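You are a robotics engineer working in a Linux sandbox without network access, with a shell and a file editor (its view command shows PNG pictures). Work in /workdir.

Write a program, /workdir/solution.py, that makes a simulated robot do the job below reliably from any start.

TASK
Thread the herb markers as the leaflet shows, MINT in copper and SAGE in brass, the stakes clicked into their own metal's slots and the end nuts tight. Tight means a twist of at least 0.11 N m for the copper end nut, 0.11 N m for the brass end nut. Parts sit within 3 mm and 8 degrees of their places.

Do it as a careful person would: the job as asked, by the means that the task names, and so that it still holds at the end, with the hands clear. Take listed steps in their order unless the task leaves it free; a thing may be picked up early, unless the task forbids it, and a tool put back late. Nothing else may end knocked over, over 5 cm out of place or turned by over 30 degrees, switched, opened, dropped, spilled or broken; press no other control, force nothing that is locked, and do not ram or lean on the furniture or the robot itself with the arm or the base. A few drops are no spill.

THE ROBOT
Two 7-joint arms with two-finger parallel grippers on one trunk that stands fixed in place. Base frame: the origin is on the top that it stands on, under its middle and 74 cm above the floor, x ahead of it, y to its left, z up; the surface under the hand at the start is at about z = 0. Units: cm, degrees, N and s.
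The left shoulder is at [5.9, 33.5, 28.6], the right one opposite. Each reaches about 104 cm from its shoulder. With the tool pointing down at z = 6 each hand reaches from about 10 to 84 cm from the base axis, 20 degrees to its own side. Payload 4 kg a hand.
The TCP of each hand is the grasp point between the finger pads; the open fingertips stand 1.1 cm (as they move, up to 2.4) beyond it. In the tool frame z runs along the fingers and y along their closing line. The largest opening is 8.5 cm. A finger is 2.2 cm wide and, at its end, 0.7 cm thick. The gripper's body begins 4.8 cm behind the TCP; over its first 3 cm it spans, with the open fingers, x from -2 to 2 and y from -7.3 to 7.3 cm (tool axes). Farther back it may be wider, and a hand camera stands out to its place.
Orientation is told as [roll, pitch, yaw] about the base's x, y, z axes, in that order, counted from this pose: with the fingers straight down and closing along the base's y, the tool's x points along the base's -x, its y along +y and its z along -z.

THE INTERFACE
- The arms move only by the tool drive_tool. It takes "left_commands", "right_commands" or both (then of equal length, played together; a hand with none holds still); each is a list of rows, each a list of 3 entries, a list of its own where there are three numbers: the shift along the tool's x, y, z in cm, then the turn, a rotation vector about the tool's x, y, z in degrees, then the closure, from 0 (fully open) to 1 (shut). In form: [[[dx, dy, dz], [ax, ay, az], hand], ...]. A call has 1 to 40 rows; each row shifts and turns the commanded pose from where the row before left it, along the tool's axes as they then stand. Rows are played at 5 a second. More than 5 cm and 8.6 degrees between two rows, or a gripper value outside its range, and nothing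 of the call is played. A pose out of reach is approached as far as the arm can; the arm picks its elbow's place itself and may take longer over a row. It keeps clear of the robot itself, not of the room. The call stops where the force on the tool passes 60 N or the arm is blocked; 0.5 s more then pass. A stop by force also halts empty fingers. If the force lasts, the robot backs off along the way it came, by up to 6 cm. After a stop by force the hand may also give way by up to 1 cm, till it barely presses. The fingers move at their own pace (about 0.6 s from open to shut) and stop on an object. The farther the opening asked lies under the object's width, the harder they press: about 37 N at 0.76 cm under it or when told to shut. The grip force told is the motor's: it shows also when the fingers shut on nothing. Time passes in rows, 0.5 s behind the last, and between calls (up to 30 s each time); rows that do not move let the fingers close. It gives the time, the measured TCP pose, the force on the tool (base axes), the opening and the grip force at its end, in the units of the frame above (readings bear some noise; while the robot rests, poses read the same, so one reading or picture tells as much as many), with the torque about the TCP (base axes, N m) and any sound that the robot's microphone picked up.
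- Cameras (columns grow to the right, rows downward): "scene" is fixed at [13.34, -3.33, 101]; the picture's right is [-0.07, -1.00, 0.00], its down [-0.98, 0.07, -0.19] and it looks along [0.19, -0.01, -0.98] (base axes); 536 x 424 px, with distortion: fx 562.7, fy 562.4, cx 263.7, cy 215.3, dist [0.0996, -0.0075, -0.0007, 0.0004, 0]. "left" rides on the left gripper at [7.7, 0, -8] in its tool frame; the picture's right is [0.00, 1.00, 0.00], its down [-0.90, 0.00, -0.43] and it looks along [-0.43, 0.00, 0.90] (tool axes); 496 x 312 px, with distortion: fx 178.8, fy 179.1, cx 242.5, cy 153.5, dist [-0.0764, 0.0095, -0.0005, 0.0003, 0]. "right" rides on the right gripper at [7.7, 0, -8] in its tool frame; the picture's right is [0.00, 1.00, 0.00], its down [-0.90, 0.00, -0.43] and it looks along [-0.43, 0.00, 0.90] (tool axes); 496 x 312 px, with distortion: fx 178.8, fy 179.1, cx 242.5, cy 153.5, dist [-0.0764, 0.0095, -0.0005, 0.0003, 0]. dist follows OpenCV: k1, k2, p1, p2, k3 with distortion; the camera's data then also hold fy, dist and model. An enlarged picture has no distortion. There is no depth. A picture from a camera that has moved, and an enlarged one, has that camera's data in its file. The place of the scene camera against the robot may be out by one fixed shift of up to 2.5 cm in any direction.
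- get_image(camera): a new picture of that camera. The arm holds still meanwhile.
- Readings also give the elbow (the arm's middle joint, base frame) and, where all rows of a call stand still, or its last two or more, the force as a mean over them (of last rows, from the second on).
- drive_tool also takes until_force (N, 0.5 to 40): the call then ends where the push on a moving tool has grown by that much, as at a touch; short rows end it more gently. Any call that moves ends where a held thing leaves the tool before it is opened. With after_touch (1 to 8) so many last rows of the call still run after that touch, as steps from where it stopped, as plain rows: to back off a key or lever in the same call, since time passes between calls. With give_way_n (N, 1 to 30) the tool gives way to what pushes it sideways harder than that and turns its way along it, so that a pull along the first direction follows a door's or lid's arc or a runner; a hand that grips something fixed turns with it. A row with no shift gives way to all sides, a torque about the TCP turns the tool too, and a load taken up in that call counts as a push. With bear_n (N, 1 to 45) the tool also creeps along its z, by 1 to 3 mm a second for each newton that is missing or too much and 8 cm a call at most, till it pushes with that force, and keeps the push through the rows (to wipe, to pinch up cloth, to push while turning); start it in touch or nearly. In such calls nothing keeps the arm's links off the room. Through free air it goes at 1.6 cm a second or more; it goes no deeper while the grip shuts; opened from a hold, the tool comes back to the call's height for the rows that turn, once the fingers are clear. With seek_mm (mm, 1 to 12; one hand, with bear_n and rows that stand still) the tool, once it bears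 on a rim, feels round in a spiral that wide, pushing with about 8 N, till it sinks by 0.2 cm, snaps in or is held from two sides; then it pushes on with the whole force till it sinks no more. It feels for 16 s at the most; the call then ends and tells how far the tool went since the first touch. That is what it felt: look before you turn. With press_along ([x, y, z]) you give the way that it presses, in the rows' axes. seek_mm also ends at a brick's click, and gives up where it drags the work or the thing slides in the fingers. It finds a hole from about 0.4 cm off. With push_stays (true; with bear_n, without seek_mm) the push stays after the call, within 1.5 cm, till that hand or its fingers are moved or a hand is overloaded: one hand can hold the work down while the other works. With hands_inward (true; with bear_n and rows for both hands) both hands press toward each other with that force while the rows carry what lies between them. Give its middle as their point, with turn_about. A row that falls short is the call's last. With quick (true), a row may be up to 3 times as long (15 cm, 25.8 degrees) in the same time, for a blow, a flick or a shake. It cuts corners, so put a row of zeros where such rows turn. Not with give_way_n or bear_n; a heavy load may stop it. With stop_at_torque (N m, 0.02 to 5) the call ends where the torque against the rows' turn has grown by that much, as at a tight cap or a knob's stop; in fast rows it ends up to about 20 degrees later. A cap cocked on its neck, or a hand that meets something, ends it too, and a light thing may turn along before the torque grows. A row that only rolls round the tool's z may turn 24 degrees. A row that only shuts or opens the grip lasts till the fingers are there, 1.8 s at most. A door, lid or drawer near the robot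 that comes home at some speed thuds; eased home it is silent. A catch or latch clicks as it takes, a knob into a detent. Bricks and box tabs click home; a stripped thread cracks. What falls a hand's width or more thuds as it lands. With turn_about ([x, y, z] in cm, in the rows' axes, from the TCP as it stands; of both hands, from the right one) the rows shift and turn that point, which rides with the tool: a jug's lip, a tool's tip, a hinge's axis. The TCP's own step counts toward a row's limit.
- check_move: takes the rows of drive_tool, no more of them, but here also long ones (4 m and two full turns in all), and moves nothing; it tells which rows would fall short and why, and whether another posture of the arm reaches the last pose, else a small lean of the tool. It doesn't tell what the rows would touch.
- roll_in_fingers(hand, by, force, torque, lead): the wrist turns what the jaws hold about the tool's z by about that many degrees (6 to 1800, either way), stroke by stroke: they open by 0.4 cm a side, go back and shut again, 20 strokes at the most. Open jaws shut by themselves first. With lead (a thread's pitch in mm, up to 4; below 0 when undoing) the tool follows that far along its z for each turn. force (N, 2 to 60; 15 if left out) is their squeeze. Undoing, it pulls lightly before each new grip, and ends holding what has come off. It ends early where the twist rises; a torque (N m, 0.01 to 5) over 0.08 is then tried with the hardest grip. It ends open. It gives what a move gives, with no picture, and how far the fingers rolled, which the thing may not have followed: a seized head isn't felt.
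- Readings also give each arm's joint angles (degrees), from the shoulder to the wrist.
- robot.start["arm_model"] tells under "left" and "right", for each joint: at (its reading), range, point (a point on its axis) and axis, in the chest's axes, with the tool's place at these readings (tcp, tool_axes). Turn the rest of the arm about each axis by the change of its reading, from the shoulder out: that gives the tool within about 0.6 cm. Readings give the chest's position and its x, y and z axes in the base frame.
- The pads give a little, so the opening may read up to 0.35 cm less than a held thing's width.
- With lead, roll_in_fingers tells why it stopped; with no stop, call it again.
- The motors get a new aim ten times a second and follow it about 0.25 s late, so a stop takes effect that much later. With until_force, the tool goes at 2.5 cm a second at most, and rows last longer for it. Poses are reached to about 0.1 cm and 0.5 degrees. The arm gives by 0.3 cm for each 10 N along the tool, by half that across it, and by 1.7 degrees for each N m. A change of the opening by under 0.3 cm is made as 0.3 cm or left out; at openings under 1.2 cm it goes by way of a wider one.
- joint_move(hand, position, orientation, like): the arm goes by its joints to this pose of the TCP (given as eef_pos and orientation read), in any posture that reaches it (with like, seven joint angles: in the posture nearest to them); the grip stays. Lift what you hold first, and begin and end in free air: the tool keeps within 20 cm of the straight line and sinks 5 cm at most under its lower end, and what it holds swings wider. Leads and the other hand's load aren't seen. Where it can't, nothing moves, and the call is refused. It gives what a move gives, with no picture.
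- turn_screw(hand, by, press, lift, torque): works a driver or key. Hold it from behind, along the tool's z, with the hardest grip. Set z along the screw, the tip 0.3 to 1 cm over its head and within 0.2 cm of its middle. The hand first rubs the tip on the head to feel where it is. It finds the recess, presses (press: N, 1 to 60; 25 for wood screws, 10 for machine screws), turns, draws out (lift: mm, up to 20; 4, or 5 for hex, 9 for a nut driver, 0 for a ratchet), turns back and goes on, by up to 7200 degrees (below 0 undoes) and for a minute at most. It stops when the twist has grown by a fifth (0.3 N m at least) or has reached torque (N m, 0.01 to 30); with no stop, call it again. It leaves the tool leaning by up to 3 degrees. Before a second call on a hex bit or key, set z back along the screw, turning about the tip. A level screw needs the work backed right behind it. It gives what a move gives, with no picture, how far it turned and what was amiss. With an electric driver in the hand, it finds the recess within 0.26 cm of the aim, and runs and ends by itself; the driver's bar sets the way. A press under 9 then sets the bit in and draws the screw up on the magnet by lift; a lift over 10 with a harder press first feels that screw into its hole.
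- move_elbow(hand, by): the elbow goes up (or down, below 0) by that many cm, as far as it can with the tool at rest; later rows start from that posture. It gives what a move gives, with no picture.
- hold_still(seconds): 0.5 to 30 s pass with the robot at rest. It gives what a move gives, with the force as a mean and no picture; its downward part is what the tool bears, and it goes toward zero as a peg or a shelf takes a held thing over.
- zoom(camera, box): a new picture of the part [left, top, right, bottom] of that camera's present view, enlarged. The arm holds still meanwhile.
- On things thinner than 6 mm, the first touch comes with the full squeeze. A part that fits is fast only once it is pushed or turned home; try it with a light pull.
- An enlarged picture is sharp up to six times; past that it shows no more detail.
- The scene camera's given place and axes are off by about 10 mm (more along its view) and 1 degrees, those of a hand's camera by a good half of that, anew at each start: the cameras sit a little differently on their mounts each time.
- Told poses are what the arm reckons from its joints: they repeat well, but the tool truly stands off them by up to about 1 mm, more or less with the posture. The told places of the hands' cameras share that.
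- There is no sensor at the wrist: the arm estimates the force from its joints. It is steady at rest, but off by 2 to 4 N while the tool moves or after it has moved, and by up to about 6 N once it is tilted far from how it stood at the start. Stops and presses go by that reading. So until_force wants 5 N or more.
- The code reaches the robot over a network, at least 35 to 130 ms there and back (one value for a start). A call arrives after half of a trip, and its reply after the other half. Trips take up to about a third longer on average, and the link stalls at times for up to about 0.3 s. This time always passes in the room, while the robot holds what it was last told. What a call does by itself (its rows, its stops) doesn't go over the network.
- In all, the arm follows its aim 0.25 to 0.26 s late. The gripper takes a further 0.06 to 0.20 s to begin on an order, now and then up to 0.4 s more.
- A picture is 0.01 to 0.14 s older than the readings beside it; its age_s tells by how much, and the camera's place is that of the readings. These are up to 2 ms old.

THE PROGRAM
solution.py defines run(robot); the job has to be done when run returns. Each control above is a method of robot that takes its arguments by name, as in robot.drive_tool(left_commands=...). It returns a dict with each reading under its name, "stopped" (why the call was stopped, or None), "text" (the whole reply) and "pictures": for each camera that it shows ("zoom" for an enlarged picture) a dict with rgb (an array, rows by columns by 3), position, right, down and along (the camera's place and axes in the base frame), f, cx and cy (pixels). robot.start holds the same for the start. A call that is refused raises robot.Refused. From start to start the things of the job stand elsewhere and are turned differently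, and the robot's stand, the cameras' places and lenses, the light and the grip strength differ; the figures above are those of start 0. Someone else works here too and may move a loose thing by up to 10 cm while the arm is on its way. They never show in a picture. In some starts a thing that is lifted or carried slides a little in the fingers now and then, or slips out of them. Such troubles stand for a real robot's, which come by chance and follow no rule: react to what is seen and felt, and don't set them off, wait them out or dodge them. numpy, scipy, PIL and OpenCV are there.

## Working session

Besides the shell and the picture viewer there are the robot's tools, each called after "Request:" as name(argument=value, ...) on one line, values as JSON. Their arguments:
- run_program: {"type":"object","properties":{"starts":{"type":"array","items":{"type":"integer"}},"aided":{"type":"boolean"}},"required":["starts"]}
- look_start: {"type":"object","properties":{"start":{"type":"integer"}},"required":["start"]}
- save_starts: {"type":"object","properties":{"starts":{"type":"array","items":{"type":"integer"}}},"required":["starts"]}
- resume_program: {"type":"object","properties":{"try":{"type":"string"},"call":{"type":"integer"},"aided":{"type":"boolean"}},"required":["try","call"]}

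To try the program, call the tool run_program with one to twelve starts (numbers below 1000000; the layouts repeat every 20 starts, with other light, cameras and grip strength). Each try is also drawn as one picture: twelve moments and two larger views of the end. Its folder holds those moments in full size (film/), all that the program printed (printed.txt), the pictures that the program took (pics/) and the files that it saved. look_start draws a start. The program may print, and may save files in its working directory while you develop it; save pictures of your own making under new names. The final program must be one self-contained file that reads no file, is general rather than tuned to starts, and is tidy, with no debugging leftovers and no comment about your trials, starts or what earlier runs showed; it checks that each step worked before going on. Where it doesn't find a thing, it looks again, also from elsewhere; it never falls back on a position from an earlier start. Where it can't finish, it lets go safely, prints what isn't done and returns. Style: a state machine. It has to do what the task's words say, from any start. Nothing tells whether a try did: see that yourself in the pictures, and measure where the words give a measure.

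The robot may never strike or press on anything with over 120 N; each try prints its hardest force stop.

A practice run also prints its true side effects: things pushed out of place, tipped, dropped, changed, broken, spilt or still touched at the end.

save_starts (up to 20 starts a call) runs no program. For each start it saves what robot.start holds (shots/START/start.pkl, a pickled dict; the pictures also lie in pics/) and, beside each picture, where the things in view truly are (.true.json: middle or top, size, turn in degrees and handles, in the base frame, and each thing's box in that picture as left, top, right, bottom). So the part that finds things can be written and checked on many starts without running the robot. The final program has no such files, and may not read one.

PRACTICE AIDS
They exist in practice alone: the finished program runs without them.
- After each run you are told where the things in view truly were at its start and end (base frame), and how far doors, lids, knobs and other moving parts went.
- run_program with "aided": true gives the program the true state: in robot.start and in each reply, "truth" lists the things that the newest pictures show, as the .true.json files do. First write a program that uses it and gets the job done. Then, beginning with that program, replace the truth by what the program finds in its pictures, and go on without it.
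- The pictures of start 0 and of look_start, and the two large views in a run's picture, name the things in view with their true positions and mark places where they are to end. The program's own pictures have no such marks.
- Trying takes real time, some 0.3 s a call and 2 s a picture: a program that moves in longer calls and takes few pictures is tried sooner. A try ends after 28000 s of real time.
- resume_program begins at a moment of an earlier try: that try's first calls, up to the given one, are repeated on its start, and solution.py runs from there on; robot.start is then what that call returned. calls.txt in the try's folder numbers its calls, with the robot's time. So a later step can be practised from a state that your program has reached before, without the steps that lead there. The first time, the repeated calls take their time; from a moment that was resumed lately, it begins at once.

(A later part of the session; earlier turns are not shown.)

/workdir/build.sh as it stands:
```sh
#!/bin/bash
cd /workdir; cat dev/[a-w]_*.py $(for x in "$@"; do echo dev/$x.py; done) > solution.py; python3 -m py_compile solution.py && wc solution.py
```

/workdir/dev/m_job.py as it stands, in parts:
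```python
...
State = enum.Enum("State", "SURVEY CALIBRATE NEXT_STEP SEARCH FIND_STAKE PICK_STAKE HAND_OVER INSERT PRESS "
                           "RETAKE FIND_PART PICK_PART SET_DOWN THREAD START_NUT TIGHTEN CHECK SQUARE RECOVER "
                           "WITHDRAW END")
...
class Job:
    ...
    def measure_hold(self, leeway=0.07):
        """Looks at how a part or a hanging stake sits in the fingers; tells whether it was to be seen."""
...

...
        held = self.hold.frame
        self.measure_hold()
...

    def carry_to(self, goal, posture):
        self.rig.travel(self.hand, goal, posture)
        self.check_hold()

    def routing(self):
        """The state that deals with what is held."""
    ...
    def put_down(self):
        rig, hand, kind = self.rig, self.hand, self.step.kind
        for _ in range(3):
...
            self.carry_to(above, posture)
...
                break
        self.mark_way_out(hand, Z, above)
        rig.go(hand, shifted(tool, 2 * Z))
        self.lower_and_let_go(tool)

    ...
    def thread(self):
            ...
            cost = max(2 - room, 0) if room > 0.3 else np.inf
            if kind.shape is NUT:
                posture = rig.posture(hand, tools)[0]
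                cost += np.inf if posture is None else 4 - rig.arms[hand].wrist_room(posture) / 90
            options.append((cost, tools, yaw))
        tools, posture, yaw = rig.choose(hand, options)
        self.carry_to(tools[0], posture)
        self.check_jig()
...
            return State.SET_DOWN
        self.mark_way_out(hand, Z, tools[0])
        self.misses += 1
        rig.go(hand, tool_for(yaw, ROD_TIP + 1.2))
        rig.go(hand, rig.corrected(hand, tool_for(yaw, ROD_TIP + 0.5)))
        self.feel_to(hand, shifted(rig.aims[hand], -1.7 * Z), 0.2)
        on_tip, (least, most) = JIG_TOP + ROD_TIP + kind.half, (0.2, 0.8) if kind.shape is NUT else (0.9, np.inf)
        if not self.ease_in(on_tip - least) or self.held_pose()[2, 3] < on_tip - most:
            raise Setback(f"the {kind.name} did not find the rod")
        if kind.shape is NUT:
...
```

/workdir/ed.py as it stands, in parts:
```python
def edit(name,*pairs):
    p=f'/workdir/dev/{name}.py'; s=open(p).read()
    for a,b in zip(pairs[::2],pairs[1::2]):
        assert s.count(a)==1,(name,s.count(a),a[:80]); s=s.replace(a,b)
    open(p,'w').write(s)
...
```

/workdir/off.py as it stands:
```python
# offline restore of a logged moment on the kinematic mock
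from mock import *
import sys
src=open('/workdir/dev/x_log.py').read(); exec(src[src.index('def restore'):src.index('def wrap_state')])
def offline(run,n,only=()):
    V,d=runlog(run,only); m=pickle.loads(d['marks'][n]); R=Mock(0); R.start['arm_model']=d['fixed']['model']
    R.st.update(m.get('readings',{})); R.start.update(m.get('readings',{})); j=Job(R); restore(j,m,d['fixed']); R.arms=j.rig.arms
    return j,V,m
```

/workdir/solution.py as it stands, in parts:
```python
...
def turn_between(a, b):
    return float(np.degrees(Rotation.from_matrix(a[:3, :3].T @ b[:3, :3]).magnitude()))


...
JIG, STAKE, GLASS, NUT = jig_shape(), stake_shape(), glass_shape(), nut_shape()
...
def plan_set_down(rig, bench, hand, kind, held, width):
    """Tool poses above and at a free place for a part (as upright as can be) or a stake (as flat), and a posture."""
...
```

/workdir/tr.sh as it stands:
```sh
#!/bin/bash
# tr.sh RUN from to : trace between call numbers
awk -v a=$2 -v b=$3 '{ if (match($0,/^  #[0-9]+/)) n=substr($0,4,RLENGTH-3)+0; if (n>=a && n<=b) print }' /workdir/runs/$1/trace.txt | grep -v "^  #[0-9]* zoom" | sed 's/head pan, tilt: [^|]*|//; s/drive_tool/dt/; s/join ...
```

```bash
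cd /workdir && cat /tmp/t95b.txt | tail -1; pkill -f t95.py; python3 - <<'EOF'
from ed import *
edit('m_job','''    def carry_to(self, goal, posture):''','''    def has_slid(self, shift, angle):
        """Looks at a held part; tells whether it has moved in the fingers by more than so much."""
        held = self.hold.frame
        self.measure_hold()
        return np.linalg.norm((held - self.hold.frame)[:3, 3]) > shift or turn_between(held, self.hold.frame) > angle

    def carry_to(self, goal, posture):''',
'''            held = self.hold.frame
            (above, tool), posture = plan_set_down(rig, self.bench, hand, kind, held, self.hold.width)
            self.carry_to(above, posture)
            if kind:
                self.measure_hold()
            if np.linalg.norm((held - self.hold.frame)[:3, 3]) < 0.15 and turn_between(held, self.hold.frame) < 6:
                break
''','''            (above, tool), posture = plan_set_down(rig, self.bench, hand, kind, self.hold.frame, self.hold.width)
            self.carry_to(above, posture)
            if not (kind and self.has_slid(0.15, 6)):
                break
''',
'''        self.measure_hold()
        if self.routing() is not State.THREAD:
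            return self.routing()
''','''        if self.has_slid(0.08, 2) and kind.shape is NUT or self.routing() is not State.THREAD:
            return State.SET_DOWN
''')
EOF
./build.sh && awk 'length>120' solution.py; grep -n "def routing" -A12 dev/m_job.py
```

```text
trunk 3 / 9 cl:-- gl:9 Ml:17 cl:27 gu:-- Ml:24 cl:-- gl:15 Mu:11 118s
  2489  15277 125579 solution.py
124:    def routing(self):
125-        """The state that deals with what is held."""
126-        if self.misses >= 2:
127-            return State.SET_DOWN
128-        if not self.step.kind:
129-            if angle_between(self.hold.frame[:3, 2], -Z) < 25:
130-                return State.INSERT
131-            return State.HAND_OVER if rod_grasps(self.hold.frame) else State.SET_DOWN
132-        return State.THREAD if readiness(self.step.kind, self.hold.frame, self.hold.width) <= 1 else State.SET_DOWN
133-
134-    # --- close quarters
135-
136-    def mark_way_out(self, hand, direction, goal):
```

```bash
cd /workdir && cp solution.py /tmp/sol_D.py && ./build.sh x_log
```

```text
  2606  15940 134531 solution.py
```

Request:
run_program(starts=[50,52,53,54,55,56,57,58,59])

```text
start 50: the program ran to its end; ended at 1465 s after 599 calls; force stops 0; side effects: none; picture: runs/037_start50/film.png
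truly, at the start (base frame, cm): threading jig middle [29.6, -1.0, 3.7], turned -173.0 degrees; round glass bead middle [33.2, -40.9, 1.4], turned -5.0 degrees; teal letter bead middle [40.2, 23.4, 1.7], turned -27.0 degrees; pink letter bead middle [42.1, 15.4, 1.3], turned -51.0 degrees; yellow letter bead middle [28.2, 27.8, 1.7], turned 160.0 degrees; red letter bead middle [26.2, 9.9, 1.7], turned 128.0 degrees; round glass bead middle [34.1, -19.3, 0.6], turned -139.0 degrees; blue letter bead middle [24.6, 22.3, 1.7], turned 169.0 degrees; green letter bead middle [24.1, 27.0, 1.7], turned 86.0 degrees; orange letter bead middle [20.9, 17.4, 0.9], turned 88.0 degrees; purple letter bead middle [21.5, 13.4, 0.9], turned -2.0 degrees; copper marker stake middle [31.7, -25.4, 2.8], turned -85.0 degrees; copper end nut middle [45.3, -24.2, 0.9], turned 16.0 degrees; brass marker stake middle [32.1, -30.9, 2.8], turned -85.0 degrees; brass end nut middle [26.7, -22.6, 1.7], turned 83.0 degrees; leaflet middle [54.8, 5.5, 13.3], turned -92.0 degrees
truly, at the end (base frame, cm): threading jig middle [29.6, -1.2, 3.7], turned -173.0 degrees; round glass bead middle [25.2, -1.7, 9.2], turned 42.0 degrees; teal letter bead middle [34.1, -0.6, 10.7], turned -83.0 degrees; pink letter bead middle [34.1, -0.6, 12.5], turned -84.0 degrees; yellow letter bead middle [34.1, -0.6, 14.3], turned -173.0 degrees; red letter bead middle [34.1, -0.6, 16.1], turned -174.0 degrees; round glass bead middle [34.1, -0.6, 9.2], turned -132.0 degrees; blue letter bead middle [25.1, -1.8, 10.7], turned -174.0 degrees; green letter bead middle [25.2, -1.8, 12.5], turned 94.0 degrees; orange letter bead middle [25.2, -1.8, 14.3], turned 93.0 degrees; purple letter bead middle [25.2,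 -1.8, 16.1], turned 0.0 degrees; copper marker stake middle [34.1, -0.6, 9.5], turned 7.0 degrees; copper end nut middle [34.1, -0.6, 17.9], turned -169.0 degrees; brass marker stake middle [25.1, -1.7, 9.5], turned 6.0 degrees; brass end nut middle [25.1, -1.7, 17.9], turned 145.0 degrees; purple cloth middle [46.7, 43.4, 1.6], its own corners [[43.3, 54.6, 0.1], [37.9, 41.1, 1.3], [44.1, 27.6, 2.2], [57.8, 45.7, 0.1]], 37% lying open
PICK_PART: it has slipped out of the fingers

start 52: the program ran to its end; ended at 1658 s after 695 calls; force stops 0; side effects: none; picture: runs/037_start52/film.png
truly, at the start (base frame, cm): threading jig middle [31.1, 8.4, 3.7], turned 1.0 degrees; round glass bead middle [37.2, -31.2, 0.6], turned 62.0 degrees; teal letter bead middle [36.7, 31.7, 1.7], turned -177.0 degrees; pink letter bead middle [26.6, 15.8, 0.9], turned -178.0 degrees; yellow letter bead middle [42.2, 20.2, 0.9], turned -156.0 degrees; red letter bead middle [22.0, 30.6, 1.4], turned -59.0 degrees; round glass bead middle [23.1, -25.7, 1.4], turned -91.0 degrees; blue letter bead middle [31.6, 35.7, 1.7], turned -165.0 degrees; green letter bead middle [24.0, 24.7, 1.7], turned 126.0 degrees; orange letter bead middle [41.9, 29.8, 1.3], turned -54.0 degrees; purple letter bead middle [21.8, 17.5, 0.9], turned -10.0 degrees; copper marker stake middle [33.0, -13.5, 2.8], turned -90.0 degrees; copper end nut middle [30.0, -31.3, 0.9], turned 55.0 degrees; brass marker stake middle [33.0, -19.0, 2.8], turned -90.0 degrees; brass end nut middle [43.2, -23.9, 1.7], turned 166.0 degrees; leaflet middle [55.3, 14.1, 13.3], turned -90.0 degrees
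truly, at the end (base frame, cm): threading jig middle [31.1, 8.4, 3.7], turned 0.0 degrees; round glass bead middle [26.6, 8.4, 9.2], turned 70.0 degrees; teal letter bead middle [26.5, 8.4, 10.7], turned -178.0 degrees; pink letter bead middle [26.6, 8.4, 12.5], turned -179.0 degrees; yellow letter bead middle [26.5, 8.4, 14.3], turned -179.0 degrees; red letter bead middle [26.5, 8.4, 16.1], turned 2.0 degrees; round glass bead middle [35.5, 8.4, 9.2], turned -167.0 degrees; blue letter bead middle [35.6, 8.5, 10.7], turned -178.0 degrees; green letter bead middle [35.6, 8.4, 12.5], turned 92.0 degrees; orange letter bead middle [35.5, 8.4, 14.3], turned -89.0 degrees; purple letter bead middle [35.5, 8.5, 16.1], turned -2.0 degrees; copper marker stake middle [26.6, 8.3, 9.5], turned 1.0 degrees; copper end nut middle [26.6, 8.3, 17.9], turned 174.0 degrees; brass marker stake middle [35.6, 8.4, 9.5], turned 0.0 degrees; brass end nut middle [35.6, 8.4, 17.9], turned 42.0 degrees; teal t-shirt middle [38.0, -43.7, 3.2], its own corners (two of the hem, then the upper outer ends) [[38.5, -51.6, 0.1], [37.6, -44.4, 0.1], [47.8, -38.7, 0.1], [30.3, -49.2, 0.1]], the middle of its top edge [40.2, -35.3, 0.5], 20% lying open
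PICK_PART: the fingers did not close on it

start 53: the program ran to its end; ended at 1563 s after 669 calls; force stops 0; side effects: none; picture: runs/037_start53/film.png
truly, at the start (base frame, cm): threading jig middle [27.2, 0.0, 3.7], turned -170.0 degrees; round glass bead middle [45.2, -29.4, 0.6], turned -97.0 degrees; teal letter bead middle [42.1, 12.8, 0.9], turned -33.0 degrees; pink letter bead middle [29.2, 33.4, 1.7], turned -17.0 degrees; yellow letter bead middle [33.8, 37.2, 0.9], turned 163.0 degrees; red letter bead middle [29.9, 17.1, 1.7], turned 126.0 degrees; round glass bead middle [31.1, -36.5, 0.6], turned 76.0 degrees; blue letter bead middle [24.3, 12.5, 1.7], turned 157.0 degrees; green letter bead middle [42.1, 25.5, 0.9], turned -99.0 degrees; orange letter bead middle [30.4, 27.0, 1.7], turned -115.0 degrees; purple letter bead middle [25.2, 16.4, 1.7], turned 65.0 degrees; copper marker stake middle [31.7, -18.0, 2.8], turned -90.0 degrees; copper end nut middle [37.4, -30.0, 1.7], turned -46.0 degrees; brass marker stake middle [31.7, -23.5, 2.8], turned -90.0 degrees; brass end nut middle [30.0, -29.0, 1.7], turned -155.0 degrees; grey letter bead middle [37.6, 16.7, 1.7], turned -74.0 degrees
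truly, at the end (base frame, cm): threading jig middle [27.2, -0.2, 3.7], turned -170.0 degrees; round glass bead middle [31.7, 0.5, 9.2], turned -41.0 degrees; teal letter bead middle [31.7, 0.6, 10.7], turned -80.0 degrees; pink letter bead middle [31.7, 0.6, 12.5], turned 10.0 degrees; yellow letter bead middle [31.6, 0.5, 14.3], turned 100.0 degrees; red letter bead middle [31.6, 0.6, 16.1], turned 101.0 degrees; round glass bead middle [22.8, -0.9, 9.2], turned 161.0 degrees; blue letter bead middle [22.8, -1.0, 10.7], turned -169.0 degrees; green letter bead middle [22.8, -1.0, 12.5], turned 10.0 degrees; orange letter bead middle [22.8, -1.0, 14.3], turned -170.0 degrees; purple letter bead middle [22.8, -1.0, 16.1], turned 99.0 degrees; copper marker stake middle [31.7, 0.6, 9.5], turned 10.0 degrees; copper end nut middle [31.7, 0.6, 17.9], turned 173.0 degrees; brass marker stake middle [22.8, -0.9, 9.5], turned 10.0 degrees; brass end nut middle [22.8, -0.9, 17.9], turned -110.0 degrees; teal t-shirt middle [38.0, -48.7, 3.2], its own corners (two of the hem, then the upper outer ends) [[38.4, -56.6, 0.1], [37.6, -49.4, 0.1], [47.8, -43.8, 0.1], [30.3, -54.2, 0.1]], the middle of its top edge [40.2, -40.3, 0.5], 20% lying open
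THREAD: it has slipped out of the fingers
PICK_PART: the fingers did not close on it

start 54: the program ran to its end; ended at 1744 s after 817 calls; force stops 0; side effects: none; picture: runs/037_start54/film.png
truly, at the start (base frame, cm): threading jig middle [28.6, 4.0, 3.7], turned -147.0 degrees; round glass bead middle [38.5, -28.8, 1.4], turned 37.0 degrees; teal letter bead middle [33.7, 18.5, 1.7], turned -17.0 degrees; pink letter bead middle [32.7, 36.0, 1.7], turned -78.0 degrees; yellow letter bead middle [22.7, 16.3, 0.9], turned -38.0 degrees; red letter bead middle [38.6, 31.8, 1.7], turned -161.0 degrees; round glass bead middle [20.3, -12.1, 0.9], turned 94.0 degrees; blue letter bead middle [25.8, 41.8, 0.9], turned -146.0 degrees; green letter bead middle [32.0, 31.4, 1.7], turned 16.0 degrees; orange letter bead middle [20.4, 28.1, 0.9], turned 89.0 degrees; purple letter bead middle [27.4, 16.1, 0.9], turned -105.0 degrees; copper marker stake middle [32.4, -12.9, 2.8], turned -90.0 degrees; copper end nut middle [43.2, -13.5, 1.7], turned 59.0 degrees; brass marker stake middle [32.5, -18.4, 2.8], turned -90.0 degrees; brass end nut middle [27.2, -24.8, 1.7], turned 148.0 degrees; white letter bead middle [37.4, 25.9, 1.7], turned -87.0 degrees
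truly, at the end (base frame, cm): threading jig middle [28.6, 4.0, 3.7], turned -147.0 degrees; round glass bead middle [32.4, 6.5, 9.2], turned 117.0 degrees; teal letter bead middle [32.4, 6.5, 10.7], turned -56.0 degrees; pink letter bead middle [32.4, 6.5, 12.5], turned -146.0 degrees; yellow letter bead middle [32.4, 6.5, 14.3], turned 34.0 degrees; red letter bead middle [32.5, 6.4, 16.1], turned 125.0 degrees; round glass bead middle [24.8, 1.5, 9.2], turned 24.0 degrees; blue letter bead middle [24.8, 1.5, 10.7], turned -145.0 degrees; green letter bead middle [24.9, 1.5, 12.5], turned -55.0 degrees; orange letter bead middle [24.9, 1.6, 14.3], turned -55.0 degrees; purple letter bead middle [24.9, 1.6, 16.1], turned -55.0 degrees; copper marker stake middle [32.4, 6.4, 9.5], turned 33.0 degrees; copper end nut middle [56.1, -13.9, 1.2], turned 74.0 degrees; brass marker stake middle [24.8, 1.5, 9.5], turned 33.0 degrees; brass end nut middle [27.2, -24.8, 1.7], turned 148.0 degrees; teal t-shirt middle [38.0, -43.7, 3.2], its own corners (two of the hem, then the upper outer ends) [[38.5, -51.6, 0.1], [37.6, -44.4, 0.1], [47.8, -38.7, 0.1], [30.3, -49.2, 0.1]], the middle of its top edge [40.2, -35.3, 0.5], 20% lying open
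THREAD: it has slipped out of the fingers
Nothing is to be found for: copper end nut on the copper stake
Not done: copper end nut on the copper stake
Not done: brass end nut on the brass stake

start 55: the program ran to its end; ended at 1444 s after 622 calls; force stops 0; side effects: none; picture: runs/037_start55/film.png
truly, at the start (base frame, cm): threading jig middle [34.2, -8.0, 3.7], turned 39.0 degrees; round glass bead middle [36.5, -35.8, 1.4], turned -95.0 degrees; teal letter bead middle [27.8, 14.3, 1.7], turned -161.0 degrees; pink letter bead middle [28.1, 28.8, 1.7], turned 5.0 degrees; yellow letter bead middle [24.1, 8.7, 1.7], turned -53.0 degrees; red letter bead middle [28.9, 4.8, 0.9], turned 155.0 degrees; round glass bead middle [26.9, -36.0, 1.4], turned -153.0 degrees; blue letter bead middle [28.3, 22.1, 1.7], turned -151.0 degrees; green letter bead middle [34.9, 24.5, 1.7], turned 152.0 degrees; orange letter bead middle [32.8, 12.6, 1.7], turned -66.0 degrees; purple letter bead middle [20.7, 20.9, 0.9], turned 78.0 degrees; copper marker stake middle [32.5, -24.1, 2.8], turned -91.0 degrees; copper end nut middle [45.4, -28.5, 0.9], turned -40.0 degrees; brass marker stake middle [32.4, -29.6, 2.8], turned -91.0 degrees; brass end nut middle [42.9, -37.2, 1.7], turned 116.0 degrees; leaflet middle [57.7, -3.4, 13.3], turned -90.0 degrees
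truly, at the end (base frame, cm): threading jig middle [34.1, -8.4, 3.7], turned 34.0 degrees; round glass bead middle [30.4, -10.9, 9.2], turned -66.0 degrees; teal letter bead middle [30.4, -11.0, 10.7], turned -145.0 degrees; pink letter bead middle [30.4, -10.9, 12.5], turned -57.0 degrees; yellow letter bead middle [30.4, -10.9, 14.3], turned -57.0 degrees; red letter bead middle [30.4, -10.9, 16.1], turned 123.0 degrees; round glass bead middle [37.9, -5.9, 9.2], turned -161.0 degrees; blue letter bead middle [37.8, -5.9, 10.7], turned -146.0 degrees; green letter bead middle [37.9, -5.8, 12.5], turned 124.0 degrees; orange letter bead middle [37.9, -5.8, 14.3], turned -55.0 degrees; purple letter bead middle [37.8, -5.9, 16.1], turned 34.0 degrees; copper marker stake middle [30.4, -11.0, 9.5], turned 34.0 degrees; copper end nut middle [30.4, -11.0, 17.9], turned 173.0 degrees; brass marker stake middle [37.9, -5.9, 9.5], turned 34.0 degrees; brass end nut middle [37.9, -5.9, 17.9], turned -37.0 degrees; purple cloth middle [46.7, 43.4, 1.6], its own corners [[43.3, 54.6, 0.1], [37.9, 41.1, 1.3], [44.1, 27.6, 2.2], [57.8, 45.7, 0.1]], 37% lying open
PICK_PART: the fingers did not close on it

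start 56: the program ran to its end; ended at 1718 s after 757 calls; force stops 0; side effects: none; picture: runs/037_start56/film.png
truly, at the start (base frame, cm): threading jig middle [23.8, 2.9, 3.7], turned 172.0 degrees; pink letter bead middle [24.8, 14.3, 0.9], turned -44.0 degrees; red letter bead middle [16.7, 21.3, 1.7], turned -59.0 degrees; round glass bead middle [31.0, -21.5, 1.4], turned 74.0 degrees; blue letter bead middle [13.3, 30.7, 1.7], turned 38.0 degrees; green letter bead middle [13.4, 34.5, 1.7], turned -34.0 degrees; orange letter bead middle [22.1, 37.5, 1.7], turned -111.0 degrees; purple letter bead middle [11.5, 26.1, 0.9], turned -120.0 degrees; copper marker stake middle [22.7, -12.9, 2.8], turned -88.0 degrees; copper end nut middle [32.8, -26.7, 1.7], turned 31.0 degrees; brass marker stake middle [22.9, -18.4, 2.8], turned -88.0 degrees; brass end nut middle [9.7, -5.8, 0.8], turned -164.0 degrees; leaflet middle [47.3, 2.1, 13.3], turned -90.0 degrees; white letter bead middle [27.4, 25.9, 1.7], turned -87.0 degrees; grey letter bead middle [27.4, 20.7, 1.7], turned -80.0 degrees; black bead board middle [21.9, 28.5, 0.4], turned -90.0 degrees
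truly, at the end (base frame, cm): threading jig middle [23.8, 2.9, 3.7], turned 172.0 degrees; round glass bead middle [19.3, 3.5, 9.2], turned 9.0 degrees; teal letter bead middle [28.2, 2.4, 10.7], turned 175.0 degrees; pink letter bead middle [28.2, 2.3, 12.5], turned -7.0 degrees; yellow letter bead middle [28.2, 2.3, 14.3], turned -96.0 degrees; red letter bead middle [28.3, 2.3, 16.1], turned -97.0 degrees; round glass bead middle [28.2, 2.4, 9.2], turned 105.0 degrees; blue letter bead middle [19.3, 3.6, 10.7], turned 83.0 degrees; green letter bead middle [19.3, 3.5, 12.5], turned -8.0 degrees; orange letter bead middle [19.4, 3.5, 14.3], turned 82.0 degrees; purple letter bead middle [19.4, 3.5, 16.1], turned 172.0 degrees; copper marker stake middle [28.2, 2.3, 9.5], turned -7.0 degrees; copper end nut middle [28.2, 2.3, 17.9], turned -129.0 degrees; brass marker stake middle [19.3, 3.5, 9.5], turned -8.0 degrees; brass end nut middle [19.3, 3.5, 17.9], turned 132.0 degrees; teal t-shirt middle [28.0, -43.7, 3.2], its own corners (two of the hem, then the upper outer ends) [[28.4, -51.6, 0.1], [27.6, -44.4, 0.1], [37.8, -38.8, 0.1], [20.3, -49.2, 0.1]], the middle of its top edge [30.2, -35.3, 0.5], 20% lying open

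start 57: the program ran to its end; ended at 1463 s after 617 calls; force stops 0; side effects: none; picture: runs/037_start57/film.png
truly, at the start (base frame, cm): threading jig middle [38.5, -3.4, 3.7], turned 64.0 degrees; round glass bead middle [27.2, -34.6, 1.4], turned -30.0 degrees; teal letter bead middle [47.2, 17.3, 0.9], turned 4.0 degrees; pink letter bead middle [36.8, 13.5, 1.7], turned -147.0 degrees; yellow letter bead middle [31.2, 32.9, 1.7], turned -114.0 degrees; red letter bead middle [45.8, 11.1, 0.9], turned 64.0 degrees; round glass bead middle [44.0, -33.8, 1.4], turned 122.0 degrees; blue letter bead middle [33.1, 21.6, 1.7], turned -172.0 degrees; green letter bead middle [39.6, 32.3, 1.7], turned 153.0 degrees; orange letter bead middle [25.4, 16.7, 0.9], turned -67.0 degrees; purple letter bead middle [25.7, 33.7, 0.9], turned 163.0 degrees; copper marker stake middle [38.0, -18.5, 2.8], turned -90.0 degrees; copper end nut middle [49.6, -36.4, 0.9], turned -168.0 degrees; brass marker stake middle [38.0, -24.0, 2.8], turned -90.0 degrees; brass end nut middle [42.4, -27.7, 1.7], turned -35.0 degrees; teal t-shirt middle [43.0, -48.7, 3.2], its own corners (two of the hem, then the upper outer ends) [[43.4, -56.6, 0.1], [42.6, -49.4, 0.1], [52.8, -43.8, 0.1], [35.3, -54.2, 0.1]], the middle of its top edge [45.2, -40.3, 0.5], 20% lying open
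truly, at the end (base frame, cm): threading jig middle [38.6, -3.5, 3.7], turned 64.0 degrees; round glass bead middle [36.7, -7.6, 9.2], turned -38.0 degrees; teal letter bead middle [36.7, -7.6, 10.7], turned 65.0 degrees; pink letter bead middle [36.7, -7.6, 12.5], turned -115.0 degrees; yellow letter bead middle [36.7, -7.6, 14.3], turned -116.0 degrees; red letter bead middle [36.7, -7.6, 16.1], turned 63.0 degrees; round glass bead middle [40.6, 0.6, 9.2], turned 144.0 degrees; blue letter bead middle [40.6, 0.5, 10.7], turned -115.0 degrees; green letter bead middle [40.6, 0.5, 12.5], turned 154.0 degrees; orange letter bead middle [40.6, 0.5, 14.3], turned 63.0 degrees; purple letter bead middle [40.6, 0.5, 16.1], turned -117.0 degrees; copper marker stake middle [36.7, -7.5, 9.5], turned 63.0 degrees; copper end nut middle [36.7, -7.5, 17.9], turned -81.0 degrees; brass marker stake middle [40.6, 0.6, 9.5], turned 64.0 degrees; brass end nut middle [40.6, 0.6, 17.9], turned -84.0 degrees; teal t-shirt middle [43.0, -48.7, 3.2], its own corners (two of the hem, then the upper outer ends) [[43.4, -56.6, 0.1], [42.6, -49.4, 0.1], [52.8, -43.8, 0.1], [35.3, -54.2, 0.1]], the middle of its top edge [45.2, -40.3, 0.5], 20% lying open
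THREAD: it has slipped out of the fingers

start 58: the program ran to its end; ended at 1511 s after 630 calls; force stops 0; side effects: none; picture: runs/037_start58/film.png
truly, at the start (base frame, cm): threading jig middle [27.0, 5.0, 3.7], turned 168.0 degrees; round glass bead middle [21.3, -12.6, 0.9], turned 89.0 degrees; teal letter bead middle [32.3, 18.8, 1.7], turned 90.0 degrees; pink letter bead middle [31.7, 31.7, 1.7], turned -119.0 degrees; yellow letter bead middle [42.1, 25.8, 0.9], turned 19.0 degrees; red letter bead middle [24.4, 21.6, 1.7], turned 31.0 degrees; round glass bead middle [22.7, -27.4, 1.4], turned 91.0 degrees; blue letter bead middle [27.3, 38.8, 1.7], turned -57.0 degrees; green letter bead middle [40.6, 22.0, 1.7], turned 86.0 degrees; orange letter bead middle [24.6, 16.2, 0.9], turned 167.0 degrees; purple letter bead middle [40.8, 31.5, 1.7], turned 85.0 degrees; copper marker stake middle [33.8, -13.8, 2.8], turned -97.0 degrees; copper end nut middle [32.1, -27.7, 1.7], turned -143.0 degrees; brass marker stake middle [33.1, -19.3, 2.8], turned -97.0 degrees; brass end nut middle [38.3, -24.5, 1.7], turned 3.0 degrees; leaflet middle [57.8, 2.9, 13.3], turned -92.0 degrees
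truly, at the end (base frame, cm): threading jig middle [27.1, 4.9, 3.7], turned 168.0 degrees; round glass bead middle [22.7, 5.9, 9.2], turned 168.0 degrees; teal letter bead middle [31.4, 4.0, 10.7], turned 79.0 degrees; pink letter bead middle [31.5, 3.9, 12.5], turned 169.0 degrees; yellow letter bead middle [31.5, 3.9, 14.3], turned -12.0 degrees; red letter bead middle [31.5, 3.9, 16.1], turned 77.0 degrees; round glass bead middle [31.5, 4.0, 9.2], turned 105.0 degrees; blue letter bead middle [22.6, 5.9, 10.7], turned 168.0 degrees; green letter bead middle [22.6, 6.0, 12.5], turned 78.0 degrees; orange letter bead middle [22.6, 5.9, 14.3], turned 76.0 degrees; purple letter bead middle [22.6, 6.0, 16.1], turned -14.0 degrees; copper marker stake middle [31.5, 4.0, 9.5], turned -13.0 degrees; copper end nut middle [31.5, 4.0, 17.9], turned -6.0 degrees; brass marker stake middle [22.7, 5.9, 9.5], turned -12.0 degrees; brass end nut middle [22.7, 5.9, 17.9], turned 132.0 degrees; teal t-shirt middle [38.0, -43.7, 3.2], its own corners (two of the hem, then the upper outer ends) [[38.5, -51.6, 0.1], [37.6, -44.4, 0.1], [47.8, -38.7, 0.1], [30.3, -49.2, 0.1]], the middle of its top edge [40.2, -35.3, 0.5], 20% lying open
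THREAD: it has slipped out of the fingers

start 59: the program ran to its end; ended at 1523 s after 653 calls; force stops 0; side effects: none; picture: runs/037_start59/film.png
truly, at the start (base frame, cm): threading jig middle [28.4, -12.0, 3.7], turned 6.0 degrees; round glass bead middle [26.8, -43.8, 1.4], turned 140.0 degrees; teal letter bead middle [37.2, 7.5, 0.9], turned -62.0 degrees; pink letter bead middle [22.9, 4.7, 1.7], turned -157.0 degrees; yellow letter bead middle [19.0, 1.1, 0.9], turned 65.0 degrees; red letter bead middle [25.5, 18.8, 1.7], turned -16.0 degrees; round glass bead middle [16.0, -31.8, 0.6], turned -115.0 degrees; blue letter bead middle [35.3, 1.4, 1.3], turned 48.0 degrees; green letter bead middle [27.7, 13.3, 1.7], turned -164.0 degrees; orange letter bead middle [38.2, 13.0, 0.9], turned 152.0 degrees; purple letter bead middle [26.5, 25.8, 0.9], turned 89.0 degrees; copper marker stake middle [28.0, -28.5, 2.8], turned -90.0 degrees; copper end nut middle [38.4, -45.9, 0.9], turned -107.0 degrees; brass marker stake middle [28.0, -34.0, 2.8], turned -90.0 degrees; leaflet middle [52.3, -2.4, 13.3], turned -94.0 degrees; teal t-shirt middle [33.0, -58.7, 3.2], its own corners (two of the hem, then the upper outer ends) [[33.4, -66.6, 0.1], [32.6, -59.4, 0.1], [42.8, -53.8, 0.1], [25.3, -64.2, 0.1]], the middle of its top edge [35.2, -50.3, 0.5], 20% lying open
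truly, at the end (base frame, cm): threading jig middle [28.4, -12.0, 3.7], turned 6.0 degrees; round glass bead middle [23.9, -12.5, 9.2], turned 144.0 degrees; teal letter bead middle [23.9, -12.6, 10.7], turned -83.0 degrees; pink letter bead middle [24.0, -12.5, 12.5], turned -173.0 degrees; yellow letter bead middle [24.0, -12.5, 14.3], turned 96.0 degrees; red letter bead middle [24.0, -12.5, 16.1], turned 6.0 degrees; round glass bead middle [32.9, -11.5, 9.2], turned -168.0 degrees; blue letter bead middle [32.9, -11.5, 10.7], turned 96.0 degrees; green letter bead middle [32.9, -11.5, 12.5], turned -173.0 degrees; orange letter bead middle [32.9, -11.5, 14.3], turned 6.0 degrees; purple letter bead middle [32.9, -11.5, 16.1], turned 6.0 degrees; copper marker stake middle [23.9, -12.5, 9.5], turned 6.0 degrees; copper end nut middle [23.9, -12.5, 17.9], turned 7.0 degrees; brass marker stake middle [32.9, -11.5, 9.5], turned 6.0 degrees; brass end nut middle [32.9, -11.5, 17.9], turned 176.0 degrees; purple cloth middle [41.8, 38.3, 1.6], its own corners [[38.3, 49.5, 0.1], [32.9, 36.1, 1.3], [39.1, 22.6, 2.2], [52.8, 40.7, 0.1]], 37% lying open
PICK_PART: the fingers did not close on it
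```

```bash
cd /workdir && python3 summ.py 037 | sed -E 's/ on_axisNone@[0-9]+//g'
```

```text
037_start50: |CuSt |BrSt |gl |gl |E recheck@200 |T |G |N slid@269(THRE [-0.0, -0.0, 0.19] 0.4) |A set_down@296 |I seek[-0.24,-0.01,-4.36] |S |M |CuNut |BrNut
   <#497 5] stopped in row 4 (right hand): the held thing left the tool; the commanded pose is now the measured one>
   [PICK_PART@489: it has slipped out of the fingers] search@499 set_down@513 |
   peak MB 608 cpu 239
037_start52: |CuSt |BrSt |gl unrec@123 search@128 |gl unrec@168 search@173 unrec@180 search@185 unrec@188 search@193 set_down@212 |E |T |G |N set_down@332 seek[0.24,-0.13,-6.15] |A slid@379(THRE [0.18, 0.03, -0.26] 4.5) |I |S |M set_down@458 |CuNut
   [PICK_PART@496: the fingers did not close on it] search@505 |BrNut set_down@592 set_down@610 |
   peak MB 608 cpu 324
037_start53: |CuSt |BrSt |gl |gl |E |T |G set_down@244 set_down@262
   <#284 3] stopped (right hand): the held thing left the tool; the commanded pose is now the measured one>
   [THREAD@283: it has slipped out of the fingers] search@284
   [PICK_PART@290: the fingers did not close on it] search@299 set_down@314 set_down@332 |N |A |I set_down@428 |S |M |CuNut |BrNut |
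   peak MB 607 cpu 246
037_start54: |CuSt |BrSt |gl seek[-0.04,-0.18,-7.53] |gl set_down@165 slid@165(SET_ [-0.41, 0.02, 0.42] 0.3) |E set_down@213 set_down@234 |T recheck@292 |G |N |A set_down@361 set_down@380 |I |S |M |CuNut
   <#509 2] heard: thud | stopped (right hand): the held thing left the tool; the commanded pose is now the measured one>
   [THREAD@507: it has slipped out of the fingers] search@509 unrec@515 unrec@520 search@525 unrec@528 search@537 unrec@541 search@546 unrec@549 unrec@554 unrec@558 search@562 unrec@565 unrec@574 unrec@578 search@582 unrec@587 search@591 unrec@594 unrec@599 unrec@603 search@608 unrec@610 unrec@614 unrec@618 unrec@623 unrec@628 unrec@632 unrec@637 search@642 unrec@644 unrec@648 unrec@653 unrec@663 unrec@667 unrec@672 unrec@677 unrec@682 unrec@687 unrec@692 unrec@697 search@702 unrec@705 unrec@709 unrec@714 unrec@718 search@728 unrec@731 unrec@735 unrec@739 unrec@744 unrec@748 unrec@752 unrec@757 search@761 unrec@763 unrec@772 unrec@777 unrec@781 unrec@785 unrec@789 unrec@800 unrec@805 unrec@810 search@814
   peak MB 608 cpu 472
037_start55: |CuSt |BrSt |gl |gl |E |T
   [PICK_PART@207: the fingers did not close on it] search@215 |G |N |A |I |S unrec@349 search@354 set_down@370 set_down@389 |M set_down@435 |CuNut seek[-0.44,-0.21,-0.55] |BrNut |
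   peak MB 607 cpu 232
037_start56: |CuSt |BrSt |gl |gl set_down@163 |E set_down@209 |T set_down@253 |G set_down@297 |N set_down@344 |A set_down@394 |I set_down@438 |S set_down@484 |M set_down@530 |CuNut |BrNut search@639 unrec@642 unrec@646 search@651 set_down@669 |
   peak MB 607 cpu 290
037_start57: |CuSt |BrSt |gl |gl |E
   <#190 2] heard: thud | stopped (left hand): the held thing left the tool; the commanded pose is now the measured one>
   [THREAD@189: it has slipped out of the fingers] search@190 |T |G |N |A set_down@315 |I |S set_down@389 set_down@407 seek[-0.05,0.13,-2.45] |M |CuNut |BrNut |
   peak MB 607 cpu 238
037_start58: |CuSt |BrSt |gl set_down@139 |gl set_down@183 |E |T |G |N search@301 unrec@303 |A recheck@359 |I slid@380(THRE [0.02, -0.01, 0.3] 1.4) |S |M |CuNut
   <#459 7] head pan, tilt: [-2.7, 63.8] | heard: thud | stopped (right hand): the held thing left the tool; the commanded p>
   [THREAD@457: it has slipped out of the fingers] search@459 set_down@473 |BrNut |
   peak MB 607 cpu 256
037_start59: |CuSt |BrSt |gl seek[-0.16,-0.21,-7.72] |gl set_down@167 |E slid@211(THRE [0.08, -0.01, -0.19] 5.7) |T |G |N |A set_down@316 set_down@335
   [PICK_PART@351: the fingers did not close on it] search@359 |I |S set_down@429 |M |CuNut |BrNut set_down@570 |
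   peak MB 607 cpu 267
```

```bash
cd /workdir && ./tr.sh 037_start54 500 512 220; python3 - <<'EOF'
from PIL import Image
im=Image.open('/workdir/runs/037_start54/film.png'); print(im.size)
import os; print(sorted(os.listdir('/workdir/runs/037_start54/film')))
EOF
grep -h "left the tool" runs/03[567]*/trace.txt | cut -c1-150
```

```text
  #500 t=944 dt right  -> [45.21 -6.4  14.3 ] z[ 0. -0. -1.] yaw 135 gap 3.28 F[-0.2 -0.7 -0.5] 
  #501 t=946 jm right  -> [ 43.18 -13.59   9.56] z[ 0. -0. -1.] yaw 135 gap 3.28 F[ 0.1  0.5 -1.4] 
    follow: share 0.69 moved [ 0.03 -0.02  0.  ] 0.0 
  #503 t=946 dt right  -> [ 43.17 -13.48   5.88] z[-0. -0. -1.] yaw 135 gap 3.28 F[ 0.  -0.9  0.6] 
  #504 t=948 dt right {'until_force': 6.0} -> [ 43.16 -13.53   3.49] z[ 0. -0. -1.] yaw 135 gap 3.28 F[ 0.3  1.2 -0.5] 
  #505 t=949 dt right  -> [ 43.15 -13.54   3.48] z[-0. -0. -1.] yaw 135 gap 1.66 F[ 0.1  1.1 -1.3] 
    in_fingers: agree 0.70 held [0.   0.02 1.81] z[-0.  0. -1.] change [ 0.    0.02 -0.  ] 0.0 
  #507 t=951 dt right  -> [ 43.13 -13.59  10.54] z[-0. -0. -1.] yaw 135 gap 1.66 F[ 0.  -1.2 -2. ] 
== THREAD after #507 t=951 : copper end nut on the copper stake
  #508 t=953 jm right  -> [ 51.16 -23.17  27.38] z[ 0.12 -0.15 -0.98] yaw 133 gap 1.66 F[ 0.7  0.4 -2.5] 
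  #509 t=954 jm right  -> [ 51.16 -23.2   27.37] z[ 0.12 -0.15 -0.98] yaw 133 gap 0.0 F[ 0.6  0.4 -2.2] heard: thud | stopped (right hand): the held thing left the tool
  SETBACK it has slipped out of the fingers
== RECOVER after #509 t=954 : copper end nut on the copper stake
== SEARCH after #509 t=954 : copper end nut on the copper stake
  #510 t=966 jm right  -> [ 49.83 -23.49  35.7 ] z[-0.19 -0.   -0.98] yaw -0 gap 0.0 F[-0.1  0.  -1.1] 
    take_in: stakes {} spots (42,51 M ) (39,53 N ) (38,21 R ) (37,26 O ) (27,-25 br) (19,2 O )
== FIND_PART after #511 t=966 : copper end nut on the copper stake
  #512 t=971 jm right  -> [ 30.44 -17.87  14.28] z[ 0. -0. -1.] yaw -0 gap 0.0 F[ 0.6 -2.2 -0.1] 
(1280, 1000)
['00_0s.png', '01_64s.png', '02_100s.png', '03_204s.png', '04_305s.png', '05_428s.png', '06_535s.png', '07_743s.png', '08_1031s.png', '09_1349s.png', '10_1499s.png', '11_1744s.png']
  #549 t=1178 joint_move right  -> [ 36.82 -43.22   9.95] z[-0.09  0.41 -0.91] yaw 101 gap 0.0 F[-1.6  2.  -0.9] stopped (right hand): the held thing 
  #583 t=1257 joint_move right  -> [ 41.81 -22.56  24.29] z[ 0.06  0.02 -1.  ] yaw -37 gap 0.0 F[-1.1  0.9  0.2] heard: thud | stopped (right hand): t
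  #503 t=958 drive_tool right  -> [ 43.16 -13.59   9.22] z[ 0. -0. -1.] yaw -75 gap 0.0 F[-0.3  0.1 -0.1] stopped in row 4 (right hand): the held thin
  #541 t=979 joint_move left  -> [25.64 21.02 10.92] z[-0.17  0.02 -0.98] yaw -6 gap 0.0 F[ 0.8  1.9 -2.3] stopped (left hand): the held thing left th
  #497 t=1093 drive_tool right  -> [ 27.14 -22.05  10.59] z[-0.07 -0.06 -1.  ] yaw 45 gap 0.0 F[ 0.1 -0.4  0.5] stopped in row 4 (right hand): the hel
  #284 t=607 joint_move right  -> [39.23 -6.74 14.57] z[ 0.06  0.01 -1.  ] yaw -112 gap 0.0 F[ 0.9 -0.7 -0.3] stopped (right hand): the held thing lef
  #509 t=954 joint_move right  -> [ 51.16 -23.2   27.37] z[ 0.12 -0.15 -0.98] yaw 133 gap 0.0 F[ 0.6  0.4 -2.2] heard: thud | stopped (right hand): th
  #190 t=443 joint_move left  -> [37.43 17.87 13.62] z[ 0. -0. -1.] yaw 91 gap 0.0 F[-1.1 -0.4 -1.2] heard: thud | stopped (left hand): the held thing
  #459 t=873 joint_move right  -> [ 35.76 -16.77  23.35] z[-0.   -0.01 -1.  ] yaw -84 gap 0.0 F[ 2.7 -1.   0.7] head pan, tilt: [-2.7, 63.8] | heard: 
```

View /workdir/runs/037_start54/film.png

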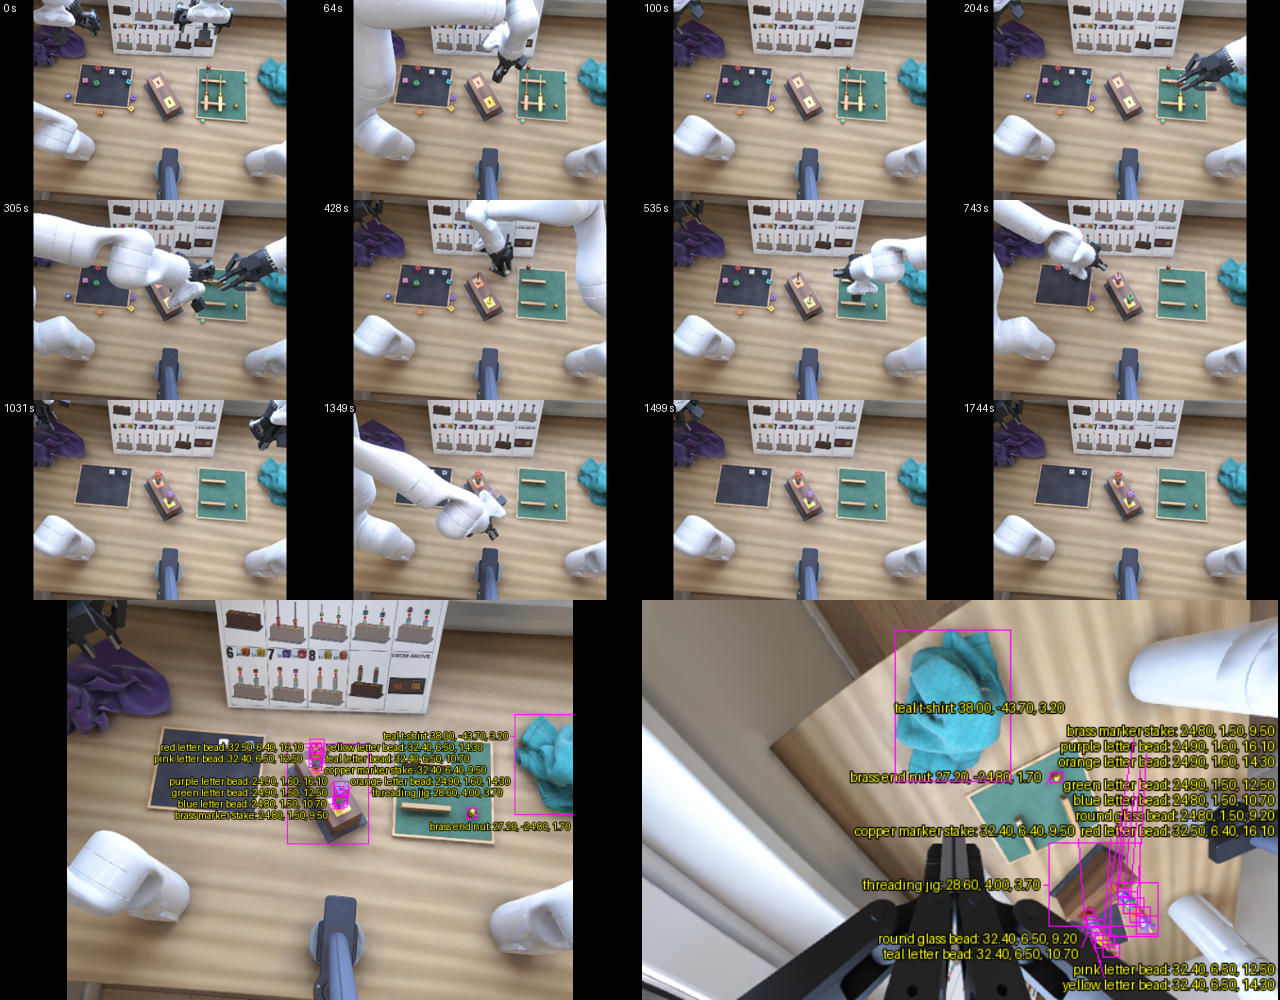

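```bash
cd /workdir && cat > t96.py <<'EOF'
import re,glob,sys,numpy as np
rows=[]
for p in sorted(glob.glob(f'runs/{sys.argv[1]}*/trace.txt')):
    last={}; st=''; pts=None
    for l in open(p):
        m=re.match(r'== (\w+) after #(\d+)',l)
        if m: st=m[1]; pts=[] if st in('THREAD','SET_DOWN','INSERT','HAND_OVER') else None; n=m[2]; continue
        m=re.match(r'  #\d+ t=(\d+) (\w+) (\w+) .*?-> \[(.*?)\].* gap ([\d.]+)',l)
        if m:
            P=np.array(m[4].split(),float); h=m[3]
            if pts is not None and m[2]=='joint_move' and .3<float(m[5])<2.2:
                if not pts: pts.append(last[h]); t0=tl
                pts.append(P); t1=int(m[1])
            last[h]=P; tl=int(m[1])
        elif 'zoom' in l and pts:
            A=np.array(pts); ex=np.linalg.norm(np.diff(A,axis=0),axis=1).sum()-np.linalg.norm(A[-1]-A[0])
            rows.append((st,ex,A[:,2].max(),len(A)-1,t1-t0,p[5:-10],n,A)); pts=None
for st in ('THREAD','SET_DOWN','INSERT','HAND_OVER'):
    R=[r for r in rows if r[0]==st]; a=np.array([r[1:5] for r in R]); print(st,len(R)); q=[50,75,90,97,100]
    for k,nm in enumerate(('excess','top','legs','secs')): print('  ',nm,np.percentile(a[:,k],q).round(1))
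for r in sorted([r for r in rows if r[0] in('THREAD','SET_DOWN')],key=lambda r:-r[1])[:8]: print(r[0],r[5],r[6],round(r[1]),r[7].round().astype(int).tolist())
EOF
python3 t96.py '03[567]'
```

```text
THREAD 332
   excess [ 6.9 12.9 18.2 28.6 68.1]
   top [26.9 29.4 32.2 34.3 49.2]
   legs [2. 2. 2. 2. 2.]
   secs [ 4.   5.   7.9 12.  16. ]
SET_DOWN 132
   excess [ 0.  16.7 30.1 56.9 70.4]
   top [10.8 18.8 33.1 45.6 49.8]
   legs [1. 2. 2. 2. 3.]
   secs [ 6.   8.2 11.9 14.1 21. ]
INSERT 59
   excess [ 0.   0.   0.3 12.1 20.9]
   top [28.1 28.1 28.2 29.6 32. ]
   legs [1.  1.  1.2 2.  2. ]
   secs [4. 4. 5. 6. 6.]
HAND_OVER 56
   excess [ 0.   0.   1.  13.9 43.8]
   top [24.6 24.8 24.9 27.4 33.9]
   legs [1. 1. 2. 2. 3.]
   secs [10.  11.  12.  12.4 13. ]
SET_DOWN 035_start36 345 70 [[24, 15, 10], [39, 0, 50], [44, 35, 9]]
SET_DOWN 037_start56 344 70 [[24, 15, 10], [39, 0, 50], [44, 35, 9]]
THREAD 037_start50 532 68 [[28, -14, 10], [54, -34, 35], [25, -2, 24]]
SET_DOWN 036_start34 373 58 [[41, 15, 10], [33, -17, 48], [49, -18, 13], [46, -23, 9]]
SET_DOWN 037_start54 380 58 [[41, 14, 10], [32, -17, 48], [49, -19, 13], [46, -23, 9]]
SET_DOWN 035_start37 406 57 [[31, 9, 10], [33, 18, 39], [26, 11, 9]]
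SET_DOWN 037_start52 332 54 [[26, 17, 10], [34, 0, 45], [32, -5, 9]]
SET_DOWN 035_start32 319 51 [[27, 16, 10], [32, 0, 43], [24, -5, 9]]
```

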